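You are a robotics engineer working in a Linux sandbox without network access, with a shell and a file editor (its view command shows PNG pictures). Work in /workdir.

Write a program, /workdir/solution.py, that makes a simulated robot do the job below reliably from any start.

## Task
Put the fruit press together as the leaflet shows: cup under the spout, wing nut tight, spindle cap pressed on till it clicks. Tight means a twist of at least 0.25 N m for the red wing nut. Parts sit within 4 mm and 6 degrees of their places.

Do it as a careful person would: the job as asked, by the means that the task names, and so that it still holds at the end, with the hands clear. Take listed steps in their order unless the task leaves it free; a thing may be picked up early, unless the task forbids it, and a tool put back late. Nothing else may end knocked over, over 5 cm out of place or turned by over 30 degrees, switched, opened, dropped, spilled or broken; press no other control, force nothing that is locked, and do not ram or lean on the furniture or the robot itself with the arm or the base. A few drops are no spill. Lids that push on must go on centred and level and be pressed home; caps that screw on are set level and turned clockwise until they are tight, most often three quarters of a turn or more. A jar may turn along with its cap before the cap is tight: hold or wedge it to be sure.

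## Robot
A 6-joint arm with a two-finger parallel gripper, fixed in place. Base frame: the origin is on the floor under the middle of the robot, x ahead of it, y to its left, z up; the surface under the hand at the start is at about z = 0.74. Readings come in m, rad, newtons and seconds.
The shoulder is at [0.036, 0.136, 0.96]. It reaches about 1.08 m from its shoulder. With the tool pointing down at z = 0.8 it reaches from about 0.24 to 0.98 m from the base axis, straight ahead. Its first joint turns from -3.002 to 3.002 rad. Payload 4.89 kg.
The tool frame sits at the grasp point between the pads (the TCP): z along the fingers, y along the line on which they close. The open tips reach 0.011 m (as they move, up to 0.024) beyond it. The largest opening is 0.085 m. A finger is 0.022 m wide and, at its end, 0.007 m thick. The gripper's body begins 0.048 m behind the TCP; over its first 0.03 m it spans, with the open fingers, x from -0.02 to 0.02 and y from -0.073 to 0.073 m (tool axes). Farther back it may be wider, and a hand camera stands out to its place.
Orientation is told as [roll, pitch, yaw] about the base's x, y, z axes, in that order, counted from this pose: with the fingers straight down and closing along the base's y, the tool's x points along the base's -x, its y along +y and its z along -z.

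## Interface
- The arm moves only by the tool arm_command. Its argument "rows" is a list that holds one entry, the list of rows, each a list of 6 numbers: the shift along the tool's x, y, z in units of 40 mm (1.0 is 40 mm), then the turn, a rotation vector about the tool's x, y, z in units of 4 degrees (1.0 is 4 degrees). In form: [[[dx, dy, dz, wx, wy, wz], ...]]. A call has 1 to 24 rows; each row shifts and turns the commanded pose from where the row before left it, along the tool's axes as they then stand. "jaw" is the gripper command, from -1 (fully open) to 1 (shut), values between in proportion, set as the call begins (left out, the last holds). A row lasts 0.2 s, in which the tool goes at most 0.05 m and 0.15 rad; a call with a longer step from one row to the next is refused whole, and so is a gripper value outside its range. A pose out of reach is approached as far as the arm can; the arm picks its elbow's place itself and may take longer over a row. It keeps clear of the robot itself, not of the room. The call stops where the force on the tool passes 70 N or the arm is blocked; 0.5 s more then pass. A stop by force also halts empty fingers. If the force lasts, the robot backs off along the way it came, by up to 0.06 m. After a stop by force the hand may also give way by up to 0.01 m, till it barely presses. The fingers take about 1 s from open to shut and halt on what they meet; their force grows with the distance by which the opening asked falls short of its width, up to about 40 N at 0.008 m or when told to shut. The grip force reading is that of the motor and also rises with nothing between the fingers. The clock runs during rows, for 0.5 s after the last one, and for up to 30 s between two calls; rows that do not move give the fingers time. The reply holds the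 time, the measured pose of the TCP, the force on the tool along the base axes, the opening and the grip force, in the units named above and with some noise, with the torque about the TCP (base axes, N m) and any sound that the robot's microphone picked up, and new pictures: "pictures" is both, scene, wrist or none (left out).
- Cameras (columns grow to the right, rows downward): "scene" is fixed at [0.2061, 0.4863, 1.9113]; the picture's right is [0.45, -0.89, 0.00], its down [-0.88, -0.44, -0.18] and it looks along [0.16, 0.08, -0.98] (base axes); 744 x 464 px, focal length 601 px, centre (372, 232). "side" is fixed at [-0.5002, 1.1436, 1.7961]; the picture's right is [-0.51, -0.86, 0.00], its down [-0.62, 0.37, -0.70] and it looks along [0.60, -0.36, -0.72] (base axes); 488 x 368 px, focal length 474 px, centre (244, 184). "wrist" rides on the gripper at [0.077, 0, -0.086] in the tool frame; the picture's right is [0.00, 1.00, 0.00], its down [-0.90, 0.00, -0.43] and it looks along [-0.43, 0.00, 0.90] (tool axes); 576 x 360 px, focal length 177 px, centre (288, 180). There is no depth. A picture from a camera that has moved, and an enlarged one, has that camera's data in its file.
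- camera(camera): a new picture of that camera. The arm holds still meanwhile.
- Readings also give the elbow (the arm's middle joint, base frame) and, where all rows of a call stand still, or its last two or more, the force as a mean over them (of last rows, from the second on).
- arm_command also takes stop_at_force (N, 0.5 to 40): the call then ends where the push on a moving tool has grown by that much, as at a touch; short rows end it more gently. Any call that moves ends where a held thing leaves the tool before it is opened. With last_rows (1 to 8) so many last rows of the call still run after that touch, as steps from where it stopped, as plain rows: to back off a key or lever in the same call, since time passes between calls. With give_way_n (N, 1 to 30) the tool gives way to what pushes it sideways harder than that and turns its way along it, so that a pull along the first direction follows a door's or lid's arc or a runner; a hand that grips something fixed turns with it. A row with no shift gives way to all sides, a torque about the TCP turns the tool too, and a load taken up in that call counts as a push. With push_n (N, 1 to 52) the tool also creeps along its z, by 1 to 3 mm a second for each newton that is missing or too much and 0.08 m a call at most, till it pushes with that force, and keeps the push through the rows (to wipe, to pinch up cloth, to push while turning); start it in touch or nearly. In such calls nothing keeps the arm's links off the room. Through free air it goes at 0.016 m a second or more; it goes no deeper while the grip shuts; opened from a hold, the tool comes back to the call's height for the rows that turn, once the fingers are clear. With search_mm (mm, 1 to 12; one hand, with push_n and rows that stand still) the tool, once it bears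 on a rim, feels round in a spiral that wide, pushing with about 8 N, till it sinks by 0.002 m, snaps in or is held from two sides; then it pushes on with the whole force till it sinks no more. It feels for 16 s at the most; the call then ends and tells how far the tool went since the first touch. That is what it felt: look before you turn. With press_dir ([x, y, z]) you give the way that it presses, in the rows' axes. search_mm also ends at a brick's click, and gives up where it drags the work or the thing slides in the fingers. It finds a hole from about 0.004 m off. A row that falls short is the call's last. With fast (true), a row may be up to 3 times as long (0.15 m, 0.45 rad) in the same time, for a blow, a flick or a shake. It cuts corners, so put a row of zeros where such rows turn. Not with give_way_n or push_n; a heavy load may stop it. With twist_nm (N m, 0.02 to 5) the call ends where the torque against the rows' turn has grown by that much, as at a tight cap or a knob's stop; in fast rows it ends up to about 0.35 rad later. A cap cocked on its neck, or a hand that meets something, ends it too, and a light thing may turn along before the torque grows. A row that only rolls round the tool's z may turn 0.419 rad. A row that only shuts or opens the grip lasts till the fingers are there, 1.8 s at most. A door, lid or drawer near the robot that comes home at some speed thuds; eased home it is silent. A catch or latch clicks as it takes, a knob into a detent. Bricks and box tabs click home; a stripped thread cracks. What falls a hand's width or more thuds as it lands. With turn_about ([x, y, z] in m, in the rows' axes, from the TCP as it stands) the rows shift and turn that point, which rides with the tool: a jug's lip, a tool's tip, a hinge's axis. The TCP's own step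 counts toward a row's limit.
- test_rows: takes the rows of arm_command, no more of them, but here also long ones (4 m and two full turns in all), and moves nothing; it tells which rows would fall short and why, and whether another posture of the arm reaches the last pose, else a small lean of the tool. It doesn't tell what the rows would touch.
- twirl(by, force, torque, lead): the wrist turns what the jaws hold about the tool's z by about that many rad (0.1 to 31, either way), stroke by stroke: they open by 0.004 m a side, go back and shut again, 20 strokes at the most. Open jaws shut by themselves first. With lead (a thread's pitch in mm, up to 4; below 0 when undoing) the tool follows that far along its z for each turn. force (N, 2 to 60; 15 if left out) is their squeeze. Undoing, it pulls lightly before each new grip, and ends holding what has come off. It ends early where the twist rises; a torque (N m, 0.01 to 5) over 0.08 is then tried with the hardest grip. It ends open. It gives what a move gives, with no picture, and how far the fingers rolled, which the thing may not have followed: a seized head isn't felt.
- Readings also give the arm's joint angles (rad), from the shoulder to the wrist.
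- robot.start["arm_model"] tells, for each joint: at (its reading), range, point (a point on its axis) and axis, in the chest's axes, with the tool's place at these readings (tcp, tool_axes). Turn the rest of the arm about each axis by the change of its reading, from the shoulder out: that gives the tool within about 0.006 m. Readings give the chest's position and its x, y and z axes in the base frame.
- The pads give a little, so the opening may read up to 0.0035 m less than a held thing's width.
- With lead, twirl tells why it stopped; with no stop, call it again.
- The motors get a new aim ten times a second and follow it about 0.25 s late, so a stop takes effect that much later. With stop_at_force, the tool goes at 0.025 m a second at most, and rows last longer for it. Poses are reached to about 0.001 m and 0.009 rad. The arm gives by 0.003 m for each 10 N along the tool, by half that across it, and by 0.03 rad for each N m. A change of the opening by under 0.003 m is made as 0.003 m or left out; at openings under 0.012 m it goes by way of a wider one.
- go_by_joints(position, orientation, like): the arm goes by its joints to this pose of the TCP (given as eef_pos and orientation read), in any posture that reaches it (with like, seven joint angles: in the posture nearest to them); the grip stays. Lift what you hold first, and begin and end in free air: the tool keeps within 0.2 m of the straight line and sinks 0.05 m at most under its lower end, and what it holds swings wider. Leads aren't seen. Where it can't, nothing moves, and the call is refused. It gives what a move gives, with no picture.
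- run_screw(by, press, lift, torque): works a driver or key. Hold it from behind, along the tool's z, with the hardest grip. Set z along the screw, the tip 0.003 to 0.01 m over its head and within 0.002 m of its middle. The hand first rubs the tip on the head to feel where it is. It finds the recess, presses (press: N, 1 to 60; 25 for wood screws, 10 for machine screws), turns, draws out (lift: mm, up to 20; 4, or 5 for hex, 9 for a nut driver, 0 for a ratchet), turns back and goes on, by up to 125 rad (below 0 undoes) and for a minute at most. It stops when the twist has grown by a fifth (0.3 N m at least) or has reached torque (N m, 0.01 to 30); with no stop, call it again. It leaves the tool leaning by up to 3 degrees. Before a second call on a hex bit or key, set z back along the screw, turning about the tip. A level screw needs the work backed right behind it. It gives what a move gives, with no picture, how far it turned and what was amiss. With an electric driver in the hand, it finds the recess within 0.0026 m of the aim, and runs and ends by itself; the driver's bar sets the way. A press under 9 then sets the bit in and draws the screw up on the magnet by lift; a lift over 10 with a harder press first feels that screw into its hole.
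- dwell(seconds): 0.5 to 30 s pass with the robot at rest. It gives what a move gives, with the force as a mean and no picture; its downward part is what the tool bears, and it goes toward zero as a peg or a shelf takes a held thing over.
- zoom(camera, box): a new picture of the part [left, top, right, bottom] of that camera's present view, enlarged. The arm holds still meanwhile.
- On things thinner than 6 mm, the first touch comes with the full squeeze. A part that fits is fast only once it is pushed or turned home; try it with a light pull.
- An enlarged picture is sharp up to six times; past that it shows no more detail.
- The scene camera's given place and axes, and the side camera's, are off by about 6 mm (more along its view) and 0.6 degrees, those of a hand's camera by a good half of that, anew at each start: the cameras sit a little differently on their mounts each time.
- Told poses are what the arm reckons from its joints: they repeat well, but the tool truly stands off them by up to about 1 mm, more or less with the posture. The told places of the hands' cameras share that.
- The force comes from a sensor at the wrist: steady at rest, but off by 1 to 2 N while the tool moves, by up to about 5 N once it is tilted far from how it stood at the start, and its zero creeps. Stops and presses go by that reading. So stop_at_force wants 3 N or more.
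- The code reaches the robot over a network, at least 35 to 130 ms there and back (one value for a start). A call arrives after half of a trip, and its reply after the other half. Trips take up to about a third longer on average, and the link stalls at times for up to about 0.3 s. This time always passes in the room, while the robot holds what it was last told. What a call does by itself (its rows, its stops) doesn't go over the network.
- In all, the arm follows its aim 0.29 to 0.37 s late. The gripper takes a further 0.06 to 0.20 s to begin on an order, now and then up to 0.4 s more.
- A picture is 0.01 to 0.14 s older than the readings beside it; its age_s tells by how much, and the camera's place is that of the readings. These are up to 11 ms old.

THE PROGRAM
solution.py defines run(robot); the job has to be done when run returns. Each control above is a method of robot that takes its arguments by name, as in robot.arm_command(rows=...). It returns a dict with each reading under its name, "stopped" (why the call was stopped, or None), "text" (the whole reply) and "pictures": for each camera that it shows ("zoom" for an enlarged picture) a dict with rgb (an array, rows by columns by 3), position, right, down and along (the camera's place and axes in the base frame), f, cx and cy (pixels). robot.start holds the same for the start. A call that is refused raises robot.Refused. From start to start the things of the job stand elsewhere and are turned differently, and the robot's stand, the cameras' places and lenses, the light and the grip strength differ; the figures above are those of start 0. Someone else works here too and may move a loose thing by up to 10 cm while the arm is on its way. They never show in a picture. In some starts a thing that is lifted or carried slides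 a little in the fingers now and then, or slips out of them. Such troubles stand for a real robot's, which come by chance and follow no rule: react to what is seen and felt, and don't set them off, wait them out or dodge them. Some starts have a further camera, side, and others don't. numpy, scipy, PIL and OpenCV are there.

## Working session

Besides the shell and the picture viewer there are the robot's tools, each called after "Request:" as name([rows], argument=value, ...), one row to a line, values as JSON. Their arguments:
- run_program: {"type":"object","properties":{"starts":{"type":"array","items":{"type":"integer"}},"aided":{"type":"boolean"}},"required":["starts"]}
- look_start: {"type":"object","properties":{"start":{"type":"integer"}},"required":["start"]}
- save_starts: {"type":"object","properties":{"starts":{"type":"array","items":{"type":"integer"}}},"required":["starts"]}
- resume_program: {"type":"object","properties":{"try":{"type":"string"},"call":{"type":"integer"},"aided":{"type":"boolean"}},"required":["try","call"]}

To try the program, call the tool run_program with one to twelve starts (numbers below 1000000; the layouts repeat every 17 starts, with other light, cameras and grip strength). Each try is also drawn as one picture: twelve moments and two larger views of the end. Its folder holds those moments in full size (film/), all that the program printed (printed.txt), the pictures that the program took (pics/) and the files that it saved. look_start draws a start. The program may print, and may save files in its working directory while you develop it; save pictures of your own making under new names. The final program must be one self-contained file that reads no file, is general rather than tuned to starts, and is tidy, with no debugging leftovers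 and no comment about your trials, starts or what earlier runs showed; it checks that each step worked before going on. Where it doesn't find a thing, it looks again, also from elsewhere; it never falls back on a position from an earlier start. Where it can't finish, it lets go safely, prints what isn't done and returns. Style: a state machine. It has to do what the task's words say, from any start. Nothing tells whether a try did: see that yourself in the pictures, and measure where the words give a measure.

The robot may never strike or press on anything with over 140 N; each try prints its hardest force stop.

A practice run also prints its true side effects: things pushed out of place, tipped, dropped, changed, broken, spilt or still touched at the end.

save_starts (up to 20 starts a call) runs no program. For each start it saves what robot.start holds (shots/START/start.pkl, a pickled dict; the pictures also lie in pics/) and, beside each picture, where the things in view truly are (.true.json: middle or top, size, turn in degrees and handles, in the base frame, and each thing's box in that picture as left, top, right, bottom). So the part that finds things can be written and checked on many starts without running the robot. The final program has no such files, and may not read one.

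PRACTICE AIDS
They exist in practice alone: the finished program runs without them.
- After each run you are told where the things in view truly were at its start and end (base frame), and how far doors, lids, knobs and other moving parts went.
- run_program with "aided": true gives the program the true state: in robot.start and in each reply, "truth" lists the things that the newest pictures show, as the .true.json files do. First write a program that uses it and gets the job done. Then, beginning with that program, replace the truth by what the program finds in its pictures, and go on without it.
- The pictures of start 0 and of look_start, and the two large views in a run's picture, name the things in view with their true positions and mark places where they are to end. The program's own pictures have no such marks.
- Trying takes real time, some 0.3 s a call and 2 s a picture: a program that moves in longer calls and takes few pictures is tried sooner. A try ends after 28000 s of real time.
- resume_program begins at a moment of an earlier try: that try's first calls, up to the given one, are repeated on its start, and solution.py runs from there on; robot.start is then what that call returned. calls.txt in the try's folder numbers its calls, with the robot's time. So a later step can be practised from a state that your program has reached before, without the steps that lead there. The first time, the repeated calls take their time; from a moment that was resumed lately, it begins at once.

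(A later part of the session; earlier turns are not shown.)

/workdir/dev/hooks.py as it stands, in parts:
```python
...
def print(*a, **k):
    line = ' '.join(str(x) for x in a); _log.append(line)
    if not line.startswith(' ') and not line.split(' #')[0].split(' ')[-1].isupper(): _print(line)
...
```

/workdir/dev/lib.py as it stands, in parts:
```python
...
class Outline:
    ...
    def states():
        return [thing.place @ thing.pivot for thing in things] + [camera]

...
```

View /workdir/pics/m1.png

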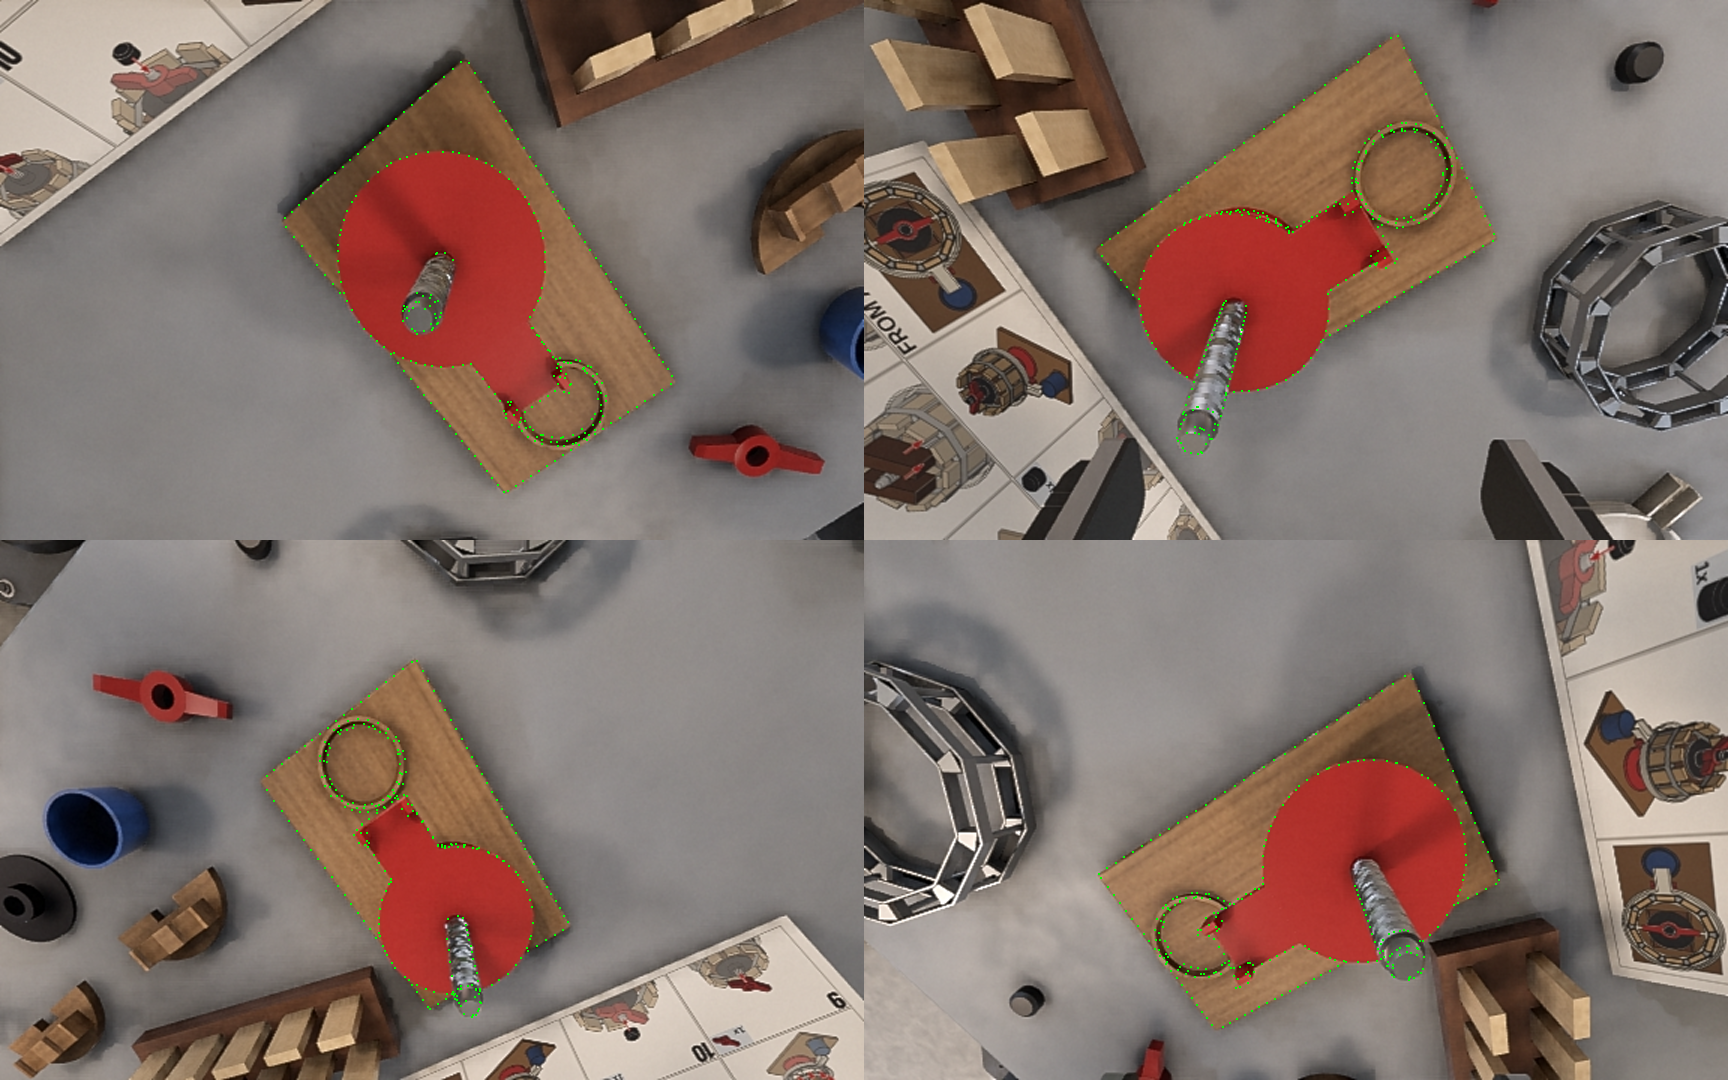

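```bash
cd /workdir/dev && ls; python3 - <<'E'
from truth import *
have={}
for r in sorted(glob.glob('/workdir/runs/*')):
    try: S=pickle.load(open(r+'/states.pkl','rb'))
    except Exception: continue
    n=int(r.split('start')[-1].split('_')[0])
    for c in sorted(S):
        d=S[c]
        if d['state']=='choose' and not d['fitted']:
            have.setdefault(n%17,[]).append((os.path.basename(r),c,len(d['things']))); break
for k in sorted(have): print(k,have[k][-2:])
E
```

```text
_e.py
_resume.py
_t.py
b1.py
b2.py
build.sh
c1.py
c2.py
c3.py
col.py
d1.py
d2.py
d3.py
d4.py
dA.pkl
dB.pkl
dB2.pkl
e1.py
e2.py
e3.py
ed.py
explib.py
f1.py
f2.py
fitlib.py
g1.py
h1.py
h2.py
h3.py
h4.py
h5.py
hooks.py
k1.py
k2.py
lf.py
lf2.py
lg.sh
lib.py
mm.py
models.py
ms.py
ov.py
p1.py
p2.py
pn.py
resume.py
sc.py
sm.py
st.py
survey0.py
t2.py
tri.py
truth.py
x_mid.py
x_nut.py
x_short.py
0 [('016_start0', 15, 23), ('017_start0', 18, 23)]
1 [('016_start1', 15, 23), ('017_start1', 15, 23)]
3 [('016_start3', 15, 23)]
4 [('012_start4', 15, 23), ('013_start4', 15, 23)]
6 [('017_start6', 15, 23), ('018_start40', 15, 23)]
7 [('018_start41', 15, 23)]
8 [('016_start8', 15, 23)]
9 [('017_start9', 15, 23), ('018_start43', 15, 23)]
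10 [('011_start10', 15, 23), ('018_start44', 15, 23)]
11 [('011_start11', 16, 23), ('018_start45', 25, 23)]
12 [('013_start12', 15, 23), ('018_start46', 15, 23)]
13 [('010_start13', 15, 23), ('018_start47', 15, 23)]
14 [('013_start14', 15, 23), ('016_start14', 15, 23)]
15 [('016_start15', 15, 23)]
16 [('016_start16', 15, 23)]
```

```bash
cd /workdir && for f in runs/*/log.txt; do grep -A1 'left the tool' $f | grep -v '^--' | paste - - | sed -E "s/ F \[.*\] w/ w/; s/the held thing left the tool; the commanded pose is now the measured one STOP//; s/ cpu.*//; s|^|$(echo $f | cut -d/ -f2)|"; done; echo; for f in runs/01[0-8]*/log.txt; do echo $(echo $f | cut -d/ -f2) $(grep -c GRASP $f) $(grep -E 'ALIGN.*slide' $f | sed -E 's/ ALIGN.*slide\[/ /; s/ \|.*//' | awk '{z=$NF; x=$(NF-2); if (z>3||z<-3||x>3||x<-3) print $1,x,z";"}') $(grep -oE ' d[a-z ]+\[-?[0-9.]+ -?[0-9.]+' $f | tr -d '[' | awk '{x=$(NF-1);y=$NF; if (x*x+y*y>500) print "MOVED",$1,x,y}'); done | cut -c1-200; python3 -c "
import json;print(json.load(open('/workdir/shots/0/pics/000_scene.true.json'))['things'][0])"
```

```text
012_start12   #43 t113.9 z77.1 w1.6/0N stopped in row 3: 	board 1 GRASP #39-43
012_start14   #62 t158.9 jaw=0.73 z66.2 w31.6/0N 
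012_start14   #73 t172.9 z74.0 w11.5/0N stopped in row 3: 	board 1 GRASP #69-73
013_start12   #67 t176.4 z214.8 w0.0/20N stopped in row 10: 	pan INSERT #55-67
013_start4   #183 t412.0 z225.5 w52.8/3N stopped in row 3: 	wing nut RELEASE #181-183
016_start15   #45 t130.5 z200.7 w0.0/26N stopped in row 4: 	pan CARRY #44-45
016_start6   #25 t124.7 z269.6 w51.2/0N heard: thud stopped in row 13: 	cup CARRY #24-25
016_start9   #139 t364.9 z229.8 w6.7/0N stopped in row 4: 	cage CARRY #138-139
017_start9   #25 t74.0 z211.2 w50.4/0N stopped in row 4: 	cup CARRY #24-25
017_start9   #307 t582.1 z306.9 w10.1/0N heard: thud stopped in row 22: 	board 1 CARRY #306-307
018_start40   #70 t172.3 z278.0 w11.2/0N stopped in row 5: 	board 1 CARRY #69-70
018_start41   #72 t172.0 z307.1 w10.3/0N heard: thud stopped in row 14: 	board 1 CARRY #71-72
018_start41   #124 t300.7 z282.5 w10.3/0N heard: thud, thud stopped in row 8: 	board 1 CARRY #118-124
018_start41   #173 t423.9 z297.0 w10.3/0N heard: thud stopped in row 3: 	board 1 CARRY #172-173

011_start1 12 stave 2.0 -4.4; stave 2.6 3.6; stave -3.3 -2.3;
011_start10 1
011_start11 5 cage 0.2 7.7;
011_start4 14 board 17.7 17.4; board 11.3 17.4; board 15.3 16.2; board 14.5 9.0; board -3.2 3.7; board -1.5 3.1;
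012_start12 2
012_start14 4
012_start4 3
013_start12 5 MOVED dboard-6.8 dboard-6.8 -88.4
013_start14 2
013_start4 7
014_start4 17 cap 1.3 -3.2; cap 1.6 -4.0; cap 10.8 -5.4;
015_start4 9
016_start0 2
016_start1 2
016_start14 15 stave -4.1 5.0; MOVED dblock-121.6 dblock-121.6 32.4
016_start15 13 stave -0.1 6.0; stave -8.0 14.4; stave -2.4 3.4; stave -5.5 3.5; stave -7.5 4.9; MOVED dcage63.9 dcage63.9 -34.4
016_start16 14 cup -1.7 3.5; stave -2.2 3.7; stave -1.1 4.5; stave -1.8 4.0; stave -3.7 5.5;
016_start3 3
016_start6 15
016_start8 3
016_start9 4
017_start0 20
017_start1 15
017_start6 13 cage -0.1 5.2; MOVED dcage78.2 dcage78.2 -37.2 MOVED dstave-97.7 dstave-97.7 181.0
017_start9 16 stave -0.1 3.2; MOVED dboard-46.3 dboard-46.3 41.8
018_start40 3
018_start41 5
018_start42 0
018_start43 22 block -0.8 3.2;
018_start44 21
018_start45 25
018_start46 22
018_start47 28
{'name': 'press stand', 'centre': [0.318, 0.685, 0.845], 'size': [0.144, 0.236, 0.211], 'yaw': 45.0, 'tilt': 0, 'foot_top_z': [0.74, 0.951], 'box': [242, 190, 379, 297]}
```

```bash
cd /workdir && wc -l src/*.py && cat src/00_head.py src/10_geometry.py src/20_models.py
```

```text
   12 src/00_head.py
  208 src/10_geometry.py
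  123 src/20_models.py
   64 src/30_robot_model.py
  386 src/40_vision.py
   99 src/50_planning.py
  131 src/60_arm.py
   96 src/65_world.py
  506 src/70_job.py
 1625 total
"""Assembles the fruit press as its leaflet shows. Lengths are in mm, angles in rad, poses are 4x4 matrices."""
import contextlib
import copy
import functools
import itertools
from collections import Counter, namedtuple

import cv2
import numpy as np
from scipy.spatial import ConvexHull
from scipy.spatial.distance import cdist
from scipy.spatial.transform import Rotation
# ---------------------------------------------------------------- geometry

X, Y, Z = np.eye(3)


def unit(v):
    return np.asarray(v, float) / np.linalg.norm(v)


def wrap(angle, period=2 * np.pi):
    return (angle + period / 2) % period - period / 2


def heading(angle):
    return np.array([np.cos(angle), np.sin(angle), 0.0])


def pose(shift=(0, 0, 0), turn=(0, 0, 0)):
    """A 4x4 pose from a shift and a rotation vector."""
    T = np.eye(4)
    T[:3, :3] = cv2.Rodrigues(np.asarray(turn, float))[0]
    T[:3, 3] = shift
    return T


def flat(x, y, z, yaw=0.0):
    return pose((x, y, z), (0, 0, yaw))


def frame(origin, y_axis, z_axis):
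    T = np.eye(4)
    T[:3, :3] = np.c_[np.cross(y_axis, z_axis), y_axis, z_axis]
    T[:3, 3] = origin
    return T


inverse = np.linalg.inv


def carry(T, points):
    return np.asarray(points, float) @ T[:3, :3].T + T[:3, 3]


def shifted(T, by):
    return pose(by) @ T


def turned(T, turn, about):
    """T turned by a rotation vector of the outer frame about a point of that frame."""
    return pose(about, turn) @ pose(-np.asarray(about, float)) @ T


def turn_of(T):
    return Rotation.from_matrix(T[:3, :3]).as_rotvec()


def yaw_of(T):
    return np.arctan2(T[1, 0] - T[0, 1], T[0, 0] + T[1, 1])


def tilt_of(T):
    return np.arccos(np.clip(T[2, 2], -1, 1))


def gap(A, B):
    """Distance and angle between two poses."""
    return np.linalg.norm(A[:3, 3] - B[:3, 3]), np.linalg.norm(turn_of(inverse(A) @ B))


def between(A, B, share):
    T = A @ pose(turn=share * turn_of(inverse(A) @ B))
    T[:3, 3] = A[:3, 3] + share * (B[:3, 3] - A[:3, 3])
    return T


def box(xs, ys, zs):
    return np.array(list(itertools.product(xs, ys, zs)), float)


def prism(outline, zs):
    return np.array([(x, y, z) for x, y in outline for z in zs], float)


def lathe(profile, sides=24, angles=None):
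    """Corners of a convex solid of revolution, from (radius, height) pairs."""
    angles = np.arange(sides) * 2 * np.pi / sides if angles is None else angles
    widen = 1 + (angles[1] - angles[0]) ** 2 / 12
    return np.array([(r * widen * np.cos(a), r * widen * np.sin(a), z) for r, z in profile for a in angles])


def tube(profile, sides=16, skip=0.0):
    """A hollow solid of revolution as convex wedges, open over +-skip about its x axis."""
    cuts = np.linspace(skip, 2 * np.pi - skip, sides + 1)
    return [lathe(profile, angles=cuts[i:i + 2]) for i in range(sides)]


def around(solids, count):
    return [carry(flat(0, 0, 0, 2 * np.pi * i / count), s) for i in range(count) for s in solids]


class Shape:
    """A rigid thing as a union of convex solids, each with the name of its colour. A `screen` has no edges."""

    def __init__(self, **solids):
        self.solids = [np.asarray(s, float) for group in solids.values() for s in group]
        self.colours = np.array([name for name, group in solids.items() for _ in group])
        self.planes, ends, normals, first = [], [], [], 0
        for corners, colour in zip(self.solids, self.colours):
            hull = ConvexHull(corners)
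            _, unique = np.unique(np.round(hull.equations, 4), axis=0, return_index=True)
            self.planes.append(hull.equations[unique])
            face = hull.equations[:, :3]
            for i, neighbours in enumerate(hull.neighbors if colour != 'screen' else ()):
                for k, j in enumerate(neighbours):
                    if j > i and face[i] @ face[j] < 0.9999:
                        ends.append(first + np.delete(hull.simplices[i], k))
                        normals.append((face[i], face[j]))
            first += len(corners)
        self.corners = np.vstack(self.solids)
        self.edge_ends, self.edge_normals = np.array(ends), np.array(normals)
        self.centres = np.array([(s.min(0) + s.max(0)) / 2 for s in self.solids])
        self.radii = np.array([np.linalg.norm(s - c, axis=1).max() for s, c in zip(self.solids, self.centres)])
        self.middle = (self.corners.min(0) + self.corners.max(0)) / 2
        self.radius = np.linalg.norm(self.corners - self.middle, axis=1).max()

    def skeleton(self):
        """Points along the edges, a few mm apart."""
        points = np.vstack([np.linspace(a, b, int(np.linalg.norm(b - a) / 5) + 2) for a, b in self.corners[self.edge_ends]])
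        return points[np.unique(np.round(points / 2.5), axis=0, return_index=True)[1]]

    def with_edges_along(self, line):
        """The shape with only those of its edges that run more or less along a line."""
        spans = np.diff(self.corners[self.edge_ends], axis=1)[:, 0]
        shape, along = copy.copy(self), abs(spans @ line) > 0.3 * np.linalg.norm(spans, axis=1)
        shape.edge_ends, shape.edge_normals = self.edge_ends[along], self.edge_normals[along]
        return shape

    def cast(self, eye, rays):
        """Distance to the first hit of each unit ray, the normal there and the solid hit (-1: none)."""
        depth, normal, solid = np.full(len(rays), np.inf), np.zeros((len(rays), 3)), np.full(len(rays), -1)
        to = self.centres - eye
        near = (to @ rays.T) ** 2 > ((to ** 2).sum(1) - self.radii ** 2)[:, None]
        for i in np.flatnonzero(near.any(1)):
            k, planes = np.flatnonzero(near[i]), self.planes[i]
            slope = rays[k] @ planes[:, :3].T + 1e-12
            t = -(planes[:, :3] @ eye + planes[:, 3]) / slope
            enters = np.where(slope < 0, t, -np.inf)
            face, t_in = enters.argmax(1), enters.max(1)
            hit = (t_in < np.where(slope > 0, t, np.inf).min(1)) & (t_in > 0) & (t_in < depth[k])
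            depth[k[hit]], normal[k[hit]], solid[k[hit]] = t_in[hit], planes[face[hit], :3], i
        return depth, normal, solid

    def distance(self, points, within):
        """A lower bound of each point's distance from the shape, up to `within`; below 0 inside."""
        least = np.full(len(points), float(within))
        near = cdist(self.centres, points) < self.radii[:, None] + within
        for i in np.flatnonzero(near.any(1)):
            planes = self.planes[i]
            least[near[i]] = np.minimum(least[near[i]], (points[near[i]] @ planes[:, :3].T + planes[:, 3]).max(1))
        return least


class Thing:
    """A shape at a place. It may ride on another thing, and it is fitted to pictures about its pivot."""

    def __init__(self, shape, place, kind=None, carrier=None):
        self.shape, self.place, self.kind, self.carrier = shape, place, kind, carrier
        self.pivot = inverse(place) @ pose(self.middle)

    @property
    def middle(self):
        return carry(self.place, self.shape.middle)

    @property
    def corners(self):
        return carry(self.place, self.shape.corners)

    @property
    def bottom(self):
        """The thing itself, or the one on the table that bears it."""
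        return self.carrier.bottom if self.carrier else self

    def at(self, place):
        return Thing(self.shape, place, self.kind)

    def cast(self, eye, rays):
        return self.shape.cast(carry(inverse(self.place), eye), rays @ self.place[:3, :3])

    def distance(self, points, within):
        points = points[np.linalg.norm(points - self.middle, axis=1) < self.shape.radius + within]
        return self.shape.distance(carry(inverse(self.place), points), within).min(initial=within)

    def apart(self, other, within):
        """The room between two things, up to `within`."""
        if np.linalg.norm(self.middle - other.middle) > self.shape.radius + other.shape.radius + within:
            return within
        return min(a.distance(carry(b.place, b.shape.skeleton), within) for a, b in ((self, other), (other, self)))


def joined(base, riders, screens=()):
    """A thing and those that ride on it, as one. Those among the screens only hide what lies behind them."""
    solids = {}
    for thing in [base] + list(riders):
        for colour, solid in zip(thing.shape.colours, thing.shape.solids):
            name = 'screen' if thing in screens else str(colour)
            solids.setdefault(name, []).append(carry(inverse(base.place) @ thing.place, solid))
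    return Thing(Shape(**solids), base.place, base.kind)
# ---------------------------------------------------------------- the parts
# Each part is drawn standing on z = 0. The stand's origin lies under the spindle and its x axis points at the cup.

TABLE = 740.0
PAN_FLOOR, THREAD_TOP, SPINDLE_TOP = 84.0, 198.0, 211.0
STAVE_CIRCLE = 62.0

# A way to take a part: where the pads' lowest point lies, the line on which they close, the way the
# fingers point, the part's width there and the opening with which the hand comes.
Pinch = namedtuple('Pinch', 'tip across down width opening')


class Kind:
    """A sort of part: its shape, in how many turns about z it looks the same (0: in all), its pinches, by how
    much the fingers are asked to shut on it, and the axes about which it may tip over."""

    def __init__(self, name, shape, turns, pinches=(), squeeze=8, tips=()):
        self.name, self.shape, self.turns, self.pinches, self.squeeze = name, shape, turns, list(pinches), squeeze
        rests = [np.eye(4)] + [pose(turn=np.pi / 2 * axis) for axis in tips]
        self.rests = [shifted(T, (TABLE - carry(T, shape.corners)[:, 2].min()) * Z) for T in rests]


def all_round(pinch, count):
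    turns = [flat(0, 0, 0, 2 * np.pi * i / count) for i in range(count)]
    return [Pinch(*(carry(T, v) for v in pinch[:3]), *pinch[3:]) for T in turns]


def spindle():
    return [lathe([(7.2, 80), (7.2, THREAD_TOP)]), lathe([(6, THREAD_TOP), (6, SPINDLE_TOP - 1.5), (4.5, SPINDLE_TOP)])]


def stand_shape():
    ring = tube([(27.5, 14), (30.5, 14), (32.2, 19), (29.2, 19)], 24)
    posts = [box((84, 95), (15.1 * s, 20 * s), (80, 97)) for s in (-1, 1)]
    return Shape(oak=[box((-76, 160), (-72, 72), (0, 14))] + [s + 124 * X for s in ring],
                 red=[lathe([(56, 74), (56, 80)], 40), lathe([(46, 14), (46, 19), (42, 22)], 32),
                      lathe([(20, 22), (20, 74)]), box((40, 95), (-20, 20), (74, 80))] + posts,
                 steel=spindle())


def pan_shape():
    wall = tube([(72.9, 0), (76.1, 0), (81.7, 22), (78.5, 22)], 30, skip=0.165)
    floor = tube([(8.5, 0), (74.6, 0), (74.6, 4), (8.5, 4)], 16)
    boss = tube([(8.5, 4), (12, 4), (12, 16), (8.5, 16)], 16)
    ribs = around([box((-2, 2), (10, 48), (4, 10))], 2)
    spout = [box((74, 118.5), (11 * s, 14 * s), (0, 20)) for s in (-1, 1)] + [box((68, 118.5), (-11, 11), (0, 4))]
    return Shape(white=wall + floor + boss + ribs + spout)


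def cage_shape():
    def band(profile):
        return [(r, side * r * np.tan(np.pi / 10), z) for r, z in profile for side in (-1, 1)]

    def hoop(low, top):
        side = np.array([(57, 14.75, low), (67, 14.75, low), (57, 14.75, top - 5), (67, 14.75, top - 5),
                         (55.8, 15.95, top), (68.2, 15.95, top)])
        return [band([(55, low), (57, low), (57, top - 5), (55.8, top), (55, top)]),
                band([(69, low), (67, low), (67, top - 5), (68.2, top), (69, top)]),
                np.vstack([side, carry(flat(0, 0, 0, np.pi / 5), side * (1, -1, 1))])]

    rod = lathe([(1.8, 14), (1.8, 54)], 8) + 65.7 * heading(np.pi / 10)
    return Shape(iron=around(hoop(0, 14) + hoop(54, 66) + [rod], 10))


def board_shape():
    def arc(first, last, count):
        return [53.3 * heading(a)[:2] for a in np.linspace(first, last, count)]

    notch, end = np.arcsin(13 / 53.3), np.arccos(2.5 / 53.3)
    wing = prism([(2.5, 13)] + arc(notch, end, 9), (0, 14))
    middle = prism([(13, 13), (13, -13)] + arc(-notch, notch, 4), (0, 14))
    ridges = [np.vstack([box((18, 38), foot, (36, 39)), box((18, 38), top, (42,))])
              for foot, top in (((-35, -30.5), (-35, -32)), ((-9.5, 9.5), (-8, 8)), ((30.5, 35), (32, 35)))]
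    return Shape(oak=[wing, wing * (1, -1, 1), middle, box((18, 38), (-35, 35), (14, 36))] + ridges)


def nut_shape():
    wing = [(x, side * (7 - (x - 14) * 0.07), z) for side in (-1, 1)
            for x, z in ((14, 2.5), (46, 10), (46, 24), (40, 26), (14, 19))]
    return Shape(red=tube([(8, 0), (16, 0), (16, 20), (8, 20)], 24) + around([wing], 2))


def leaflet_shape():
    """The sheet leans back along +x. Low ridges stand for the lines between its panels, patches for the drawings."""
    lines = [prism([(0, y - 1), (-0.4, y), (0, y + 1)], (6, 265)) for y in (-102.5, 0, 102.5)]
    lines += [prism([(0, z - 1), (-0.4, z), (0, z + 1)], (-205, 205))[:, (0, 2, 1)] for z in (92, 178, 265)]
    patch = np.vstack([box((0,), (-28, 28), (-20, 20)), -0.5 * X])
    drawings = [patch + (0, y, z) for y in (-154, -51, 51, 154) for z in (33, 120, 206)]
    lean = pose((0, 0, 5), (0, np.pi / 6, 0))
    return Shape(white=[carry(lean, solid) for solid in [box((0, 0.5), (-210, 210), (0, 297))] + lines],
                 ink=[carry(lean, solid) for solid in drawings])


def rim_pinches():
    """The pan's wall has twenty flats, and the pads hold it steady only on the middle of one."""
    lean = np.radians(14.3)
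    rim = Pinch(np.array([75.9, 0, 6.5]), heading(0) * np.cos(lean) - Z * np.sin(lean),
                -heading(0) * np.sin(lean) - Z * np.cos(lean), 2.7, 22)
    return all_round(rim, 20)[2:-1]


STAND = Kind('stand', stand_shape(), 1, [Pinch(140 * Z, heading(a), -Z, 14, 40) for a in (-0.4, 0, 0.4)])
SPINDLE_END = Shape(steel=[np.maximum(solid, (-9, -9, THREAD_TOP - 10)) for solid in spindle()])
LEAFLET = Kind('leaflet', leaflet_shape(), 1)
RACK = Kind('rack', Shape(walnut=[box((-117, 117), (-41.5, 41.5), (0, 28))]), 2)
RACK_SLOTS = [flat(45 * i, 24 * j, 8) for j in (-1, 1) for i in range(-2, 3)]
CUP = Kind('cup', Shape(blue=tube([(22.5, 0), (25, 0), (28, 52), (25.5, 52)], 24) + [lathe([(24, 0), (24, 3)])]), 0,
           all_round(Pinch(30 * Z, Y, -Z, 55, 76), 12)[:6], squeeze=4)
PAN = Kind('pan', pan_shape(), 1, rim_pinches())
CAGE = Kind('cage', cage_shape(), 10, all_round(Pinch(np.array([62, 0, 54.5]), X, -Z, 14, 32), 10))
STAVE = Kind('stave', Shape(pine=[np.vstack([box((-14, 14), (-4.5, 4.5), (4, 88)), box((-12, 12), (-2.5, 2.5), (0,))])]), 2,
             [Pinch(70 * Z, Y, -Z, 9, 24), Pinch(72 * Z, X, -Z, 28, 31.5)], tips=[X])
BOARD = Kind('board', board_shape(), 1, [Pinch(np.array([20.5, 0, 34.3]), Y, unit((-0.05, 0, -1)), 19, 31),
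                                         Pinch(np.array([28, 0, 22]), X, -Z, 20, 42)])
BLOCK = Kind('block', Shape(walnut=[box((-38, 38), (-10, 10), (0, 38))]), 2,
             [Pinch(np.array([23 * s, 0, 25]), Y, unit((-0.08 * s, 0, -1)), 20, 38) for s in (-1, 0, 1)]
             + [Pinch(15 * Z, X, -Z, 76, 85)], tips=[X])
PLATE = Kind('plate', Shape(black=tube([(8.7, 0), (38, 0), (38, 6), (8.7, 6)], 24)
                            + tube([(8.7, 6), (15, 6), (15, 22), (8.7, 22)], 24)), 0,
             all_round(Pinch(8.5 * Z, Y, -Z, 30, 50), 12)[:6])
NUT = Kind('wing nut', nut_shape(), 2, [Pinch(4 * Z, Y, -Z, 32, 52)])
CAP = Kind('cap', Shape(black=[lathe([(11, 0), (11, 12), (8, 15)])]), 0,
           all_round(Pinch(3 * Z, Y, -Z, 22, 42), 12)[:6])
```

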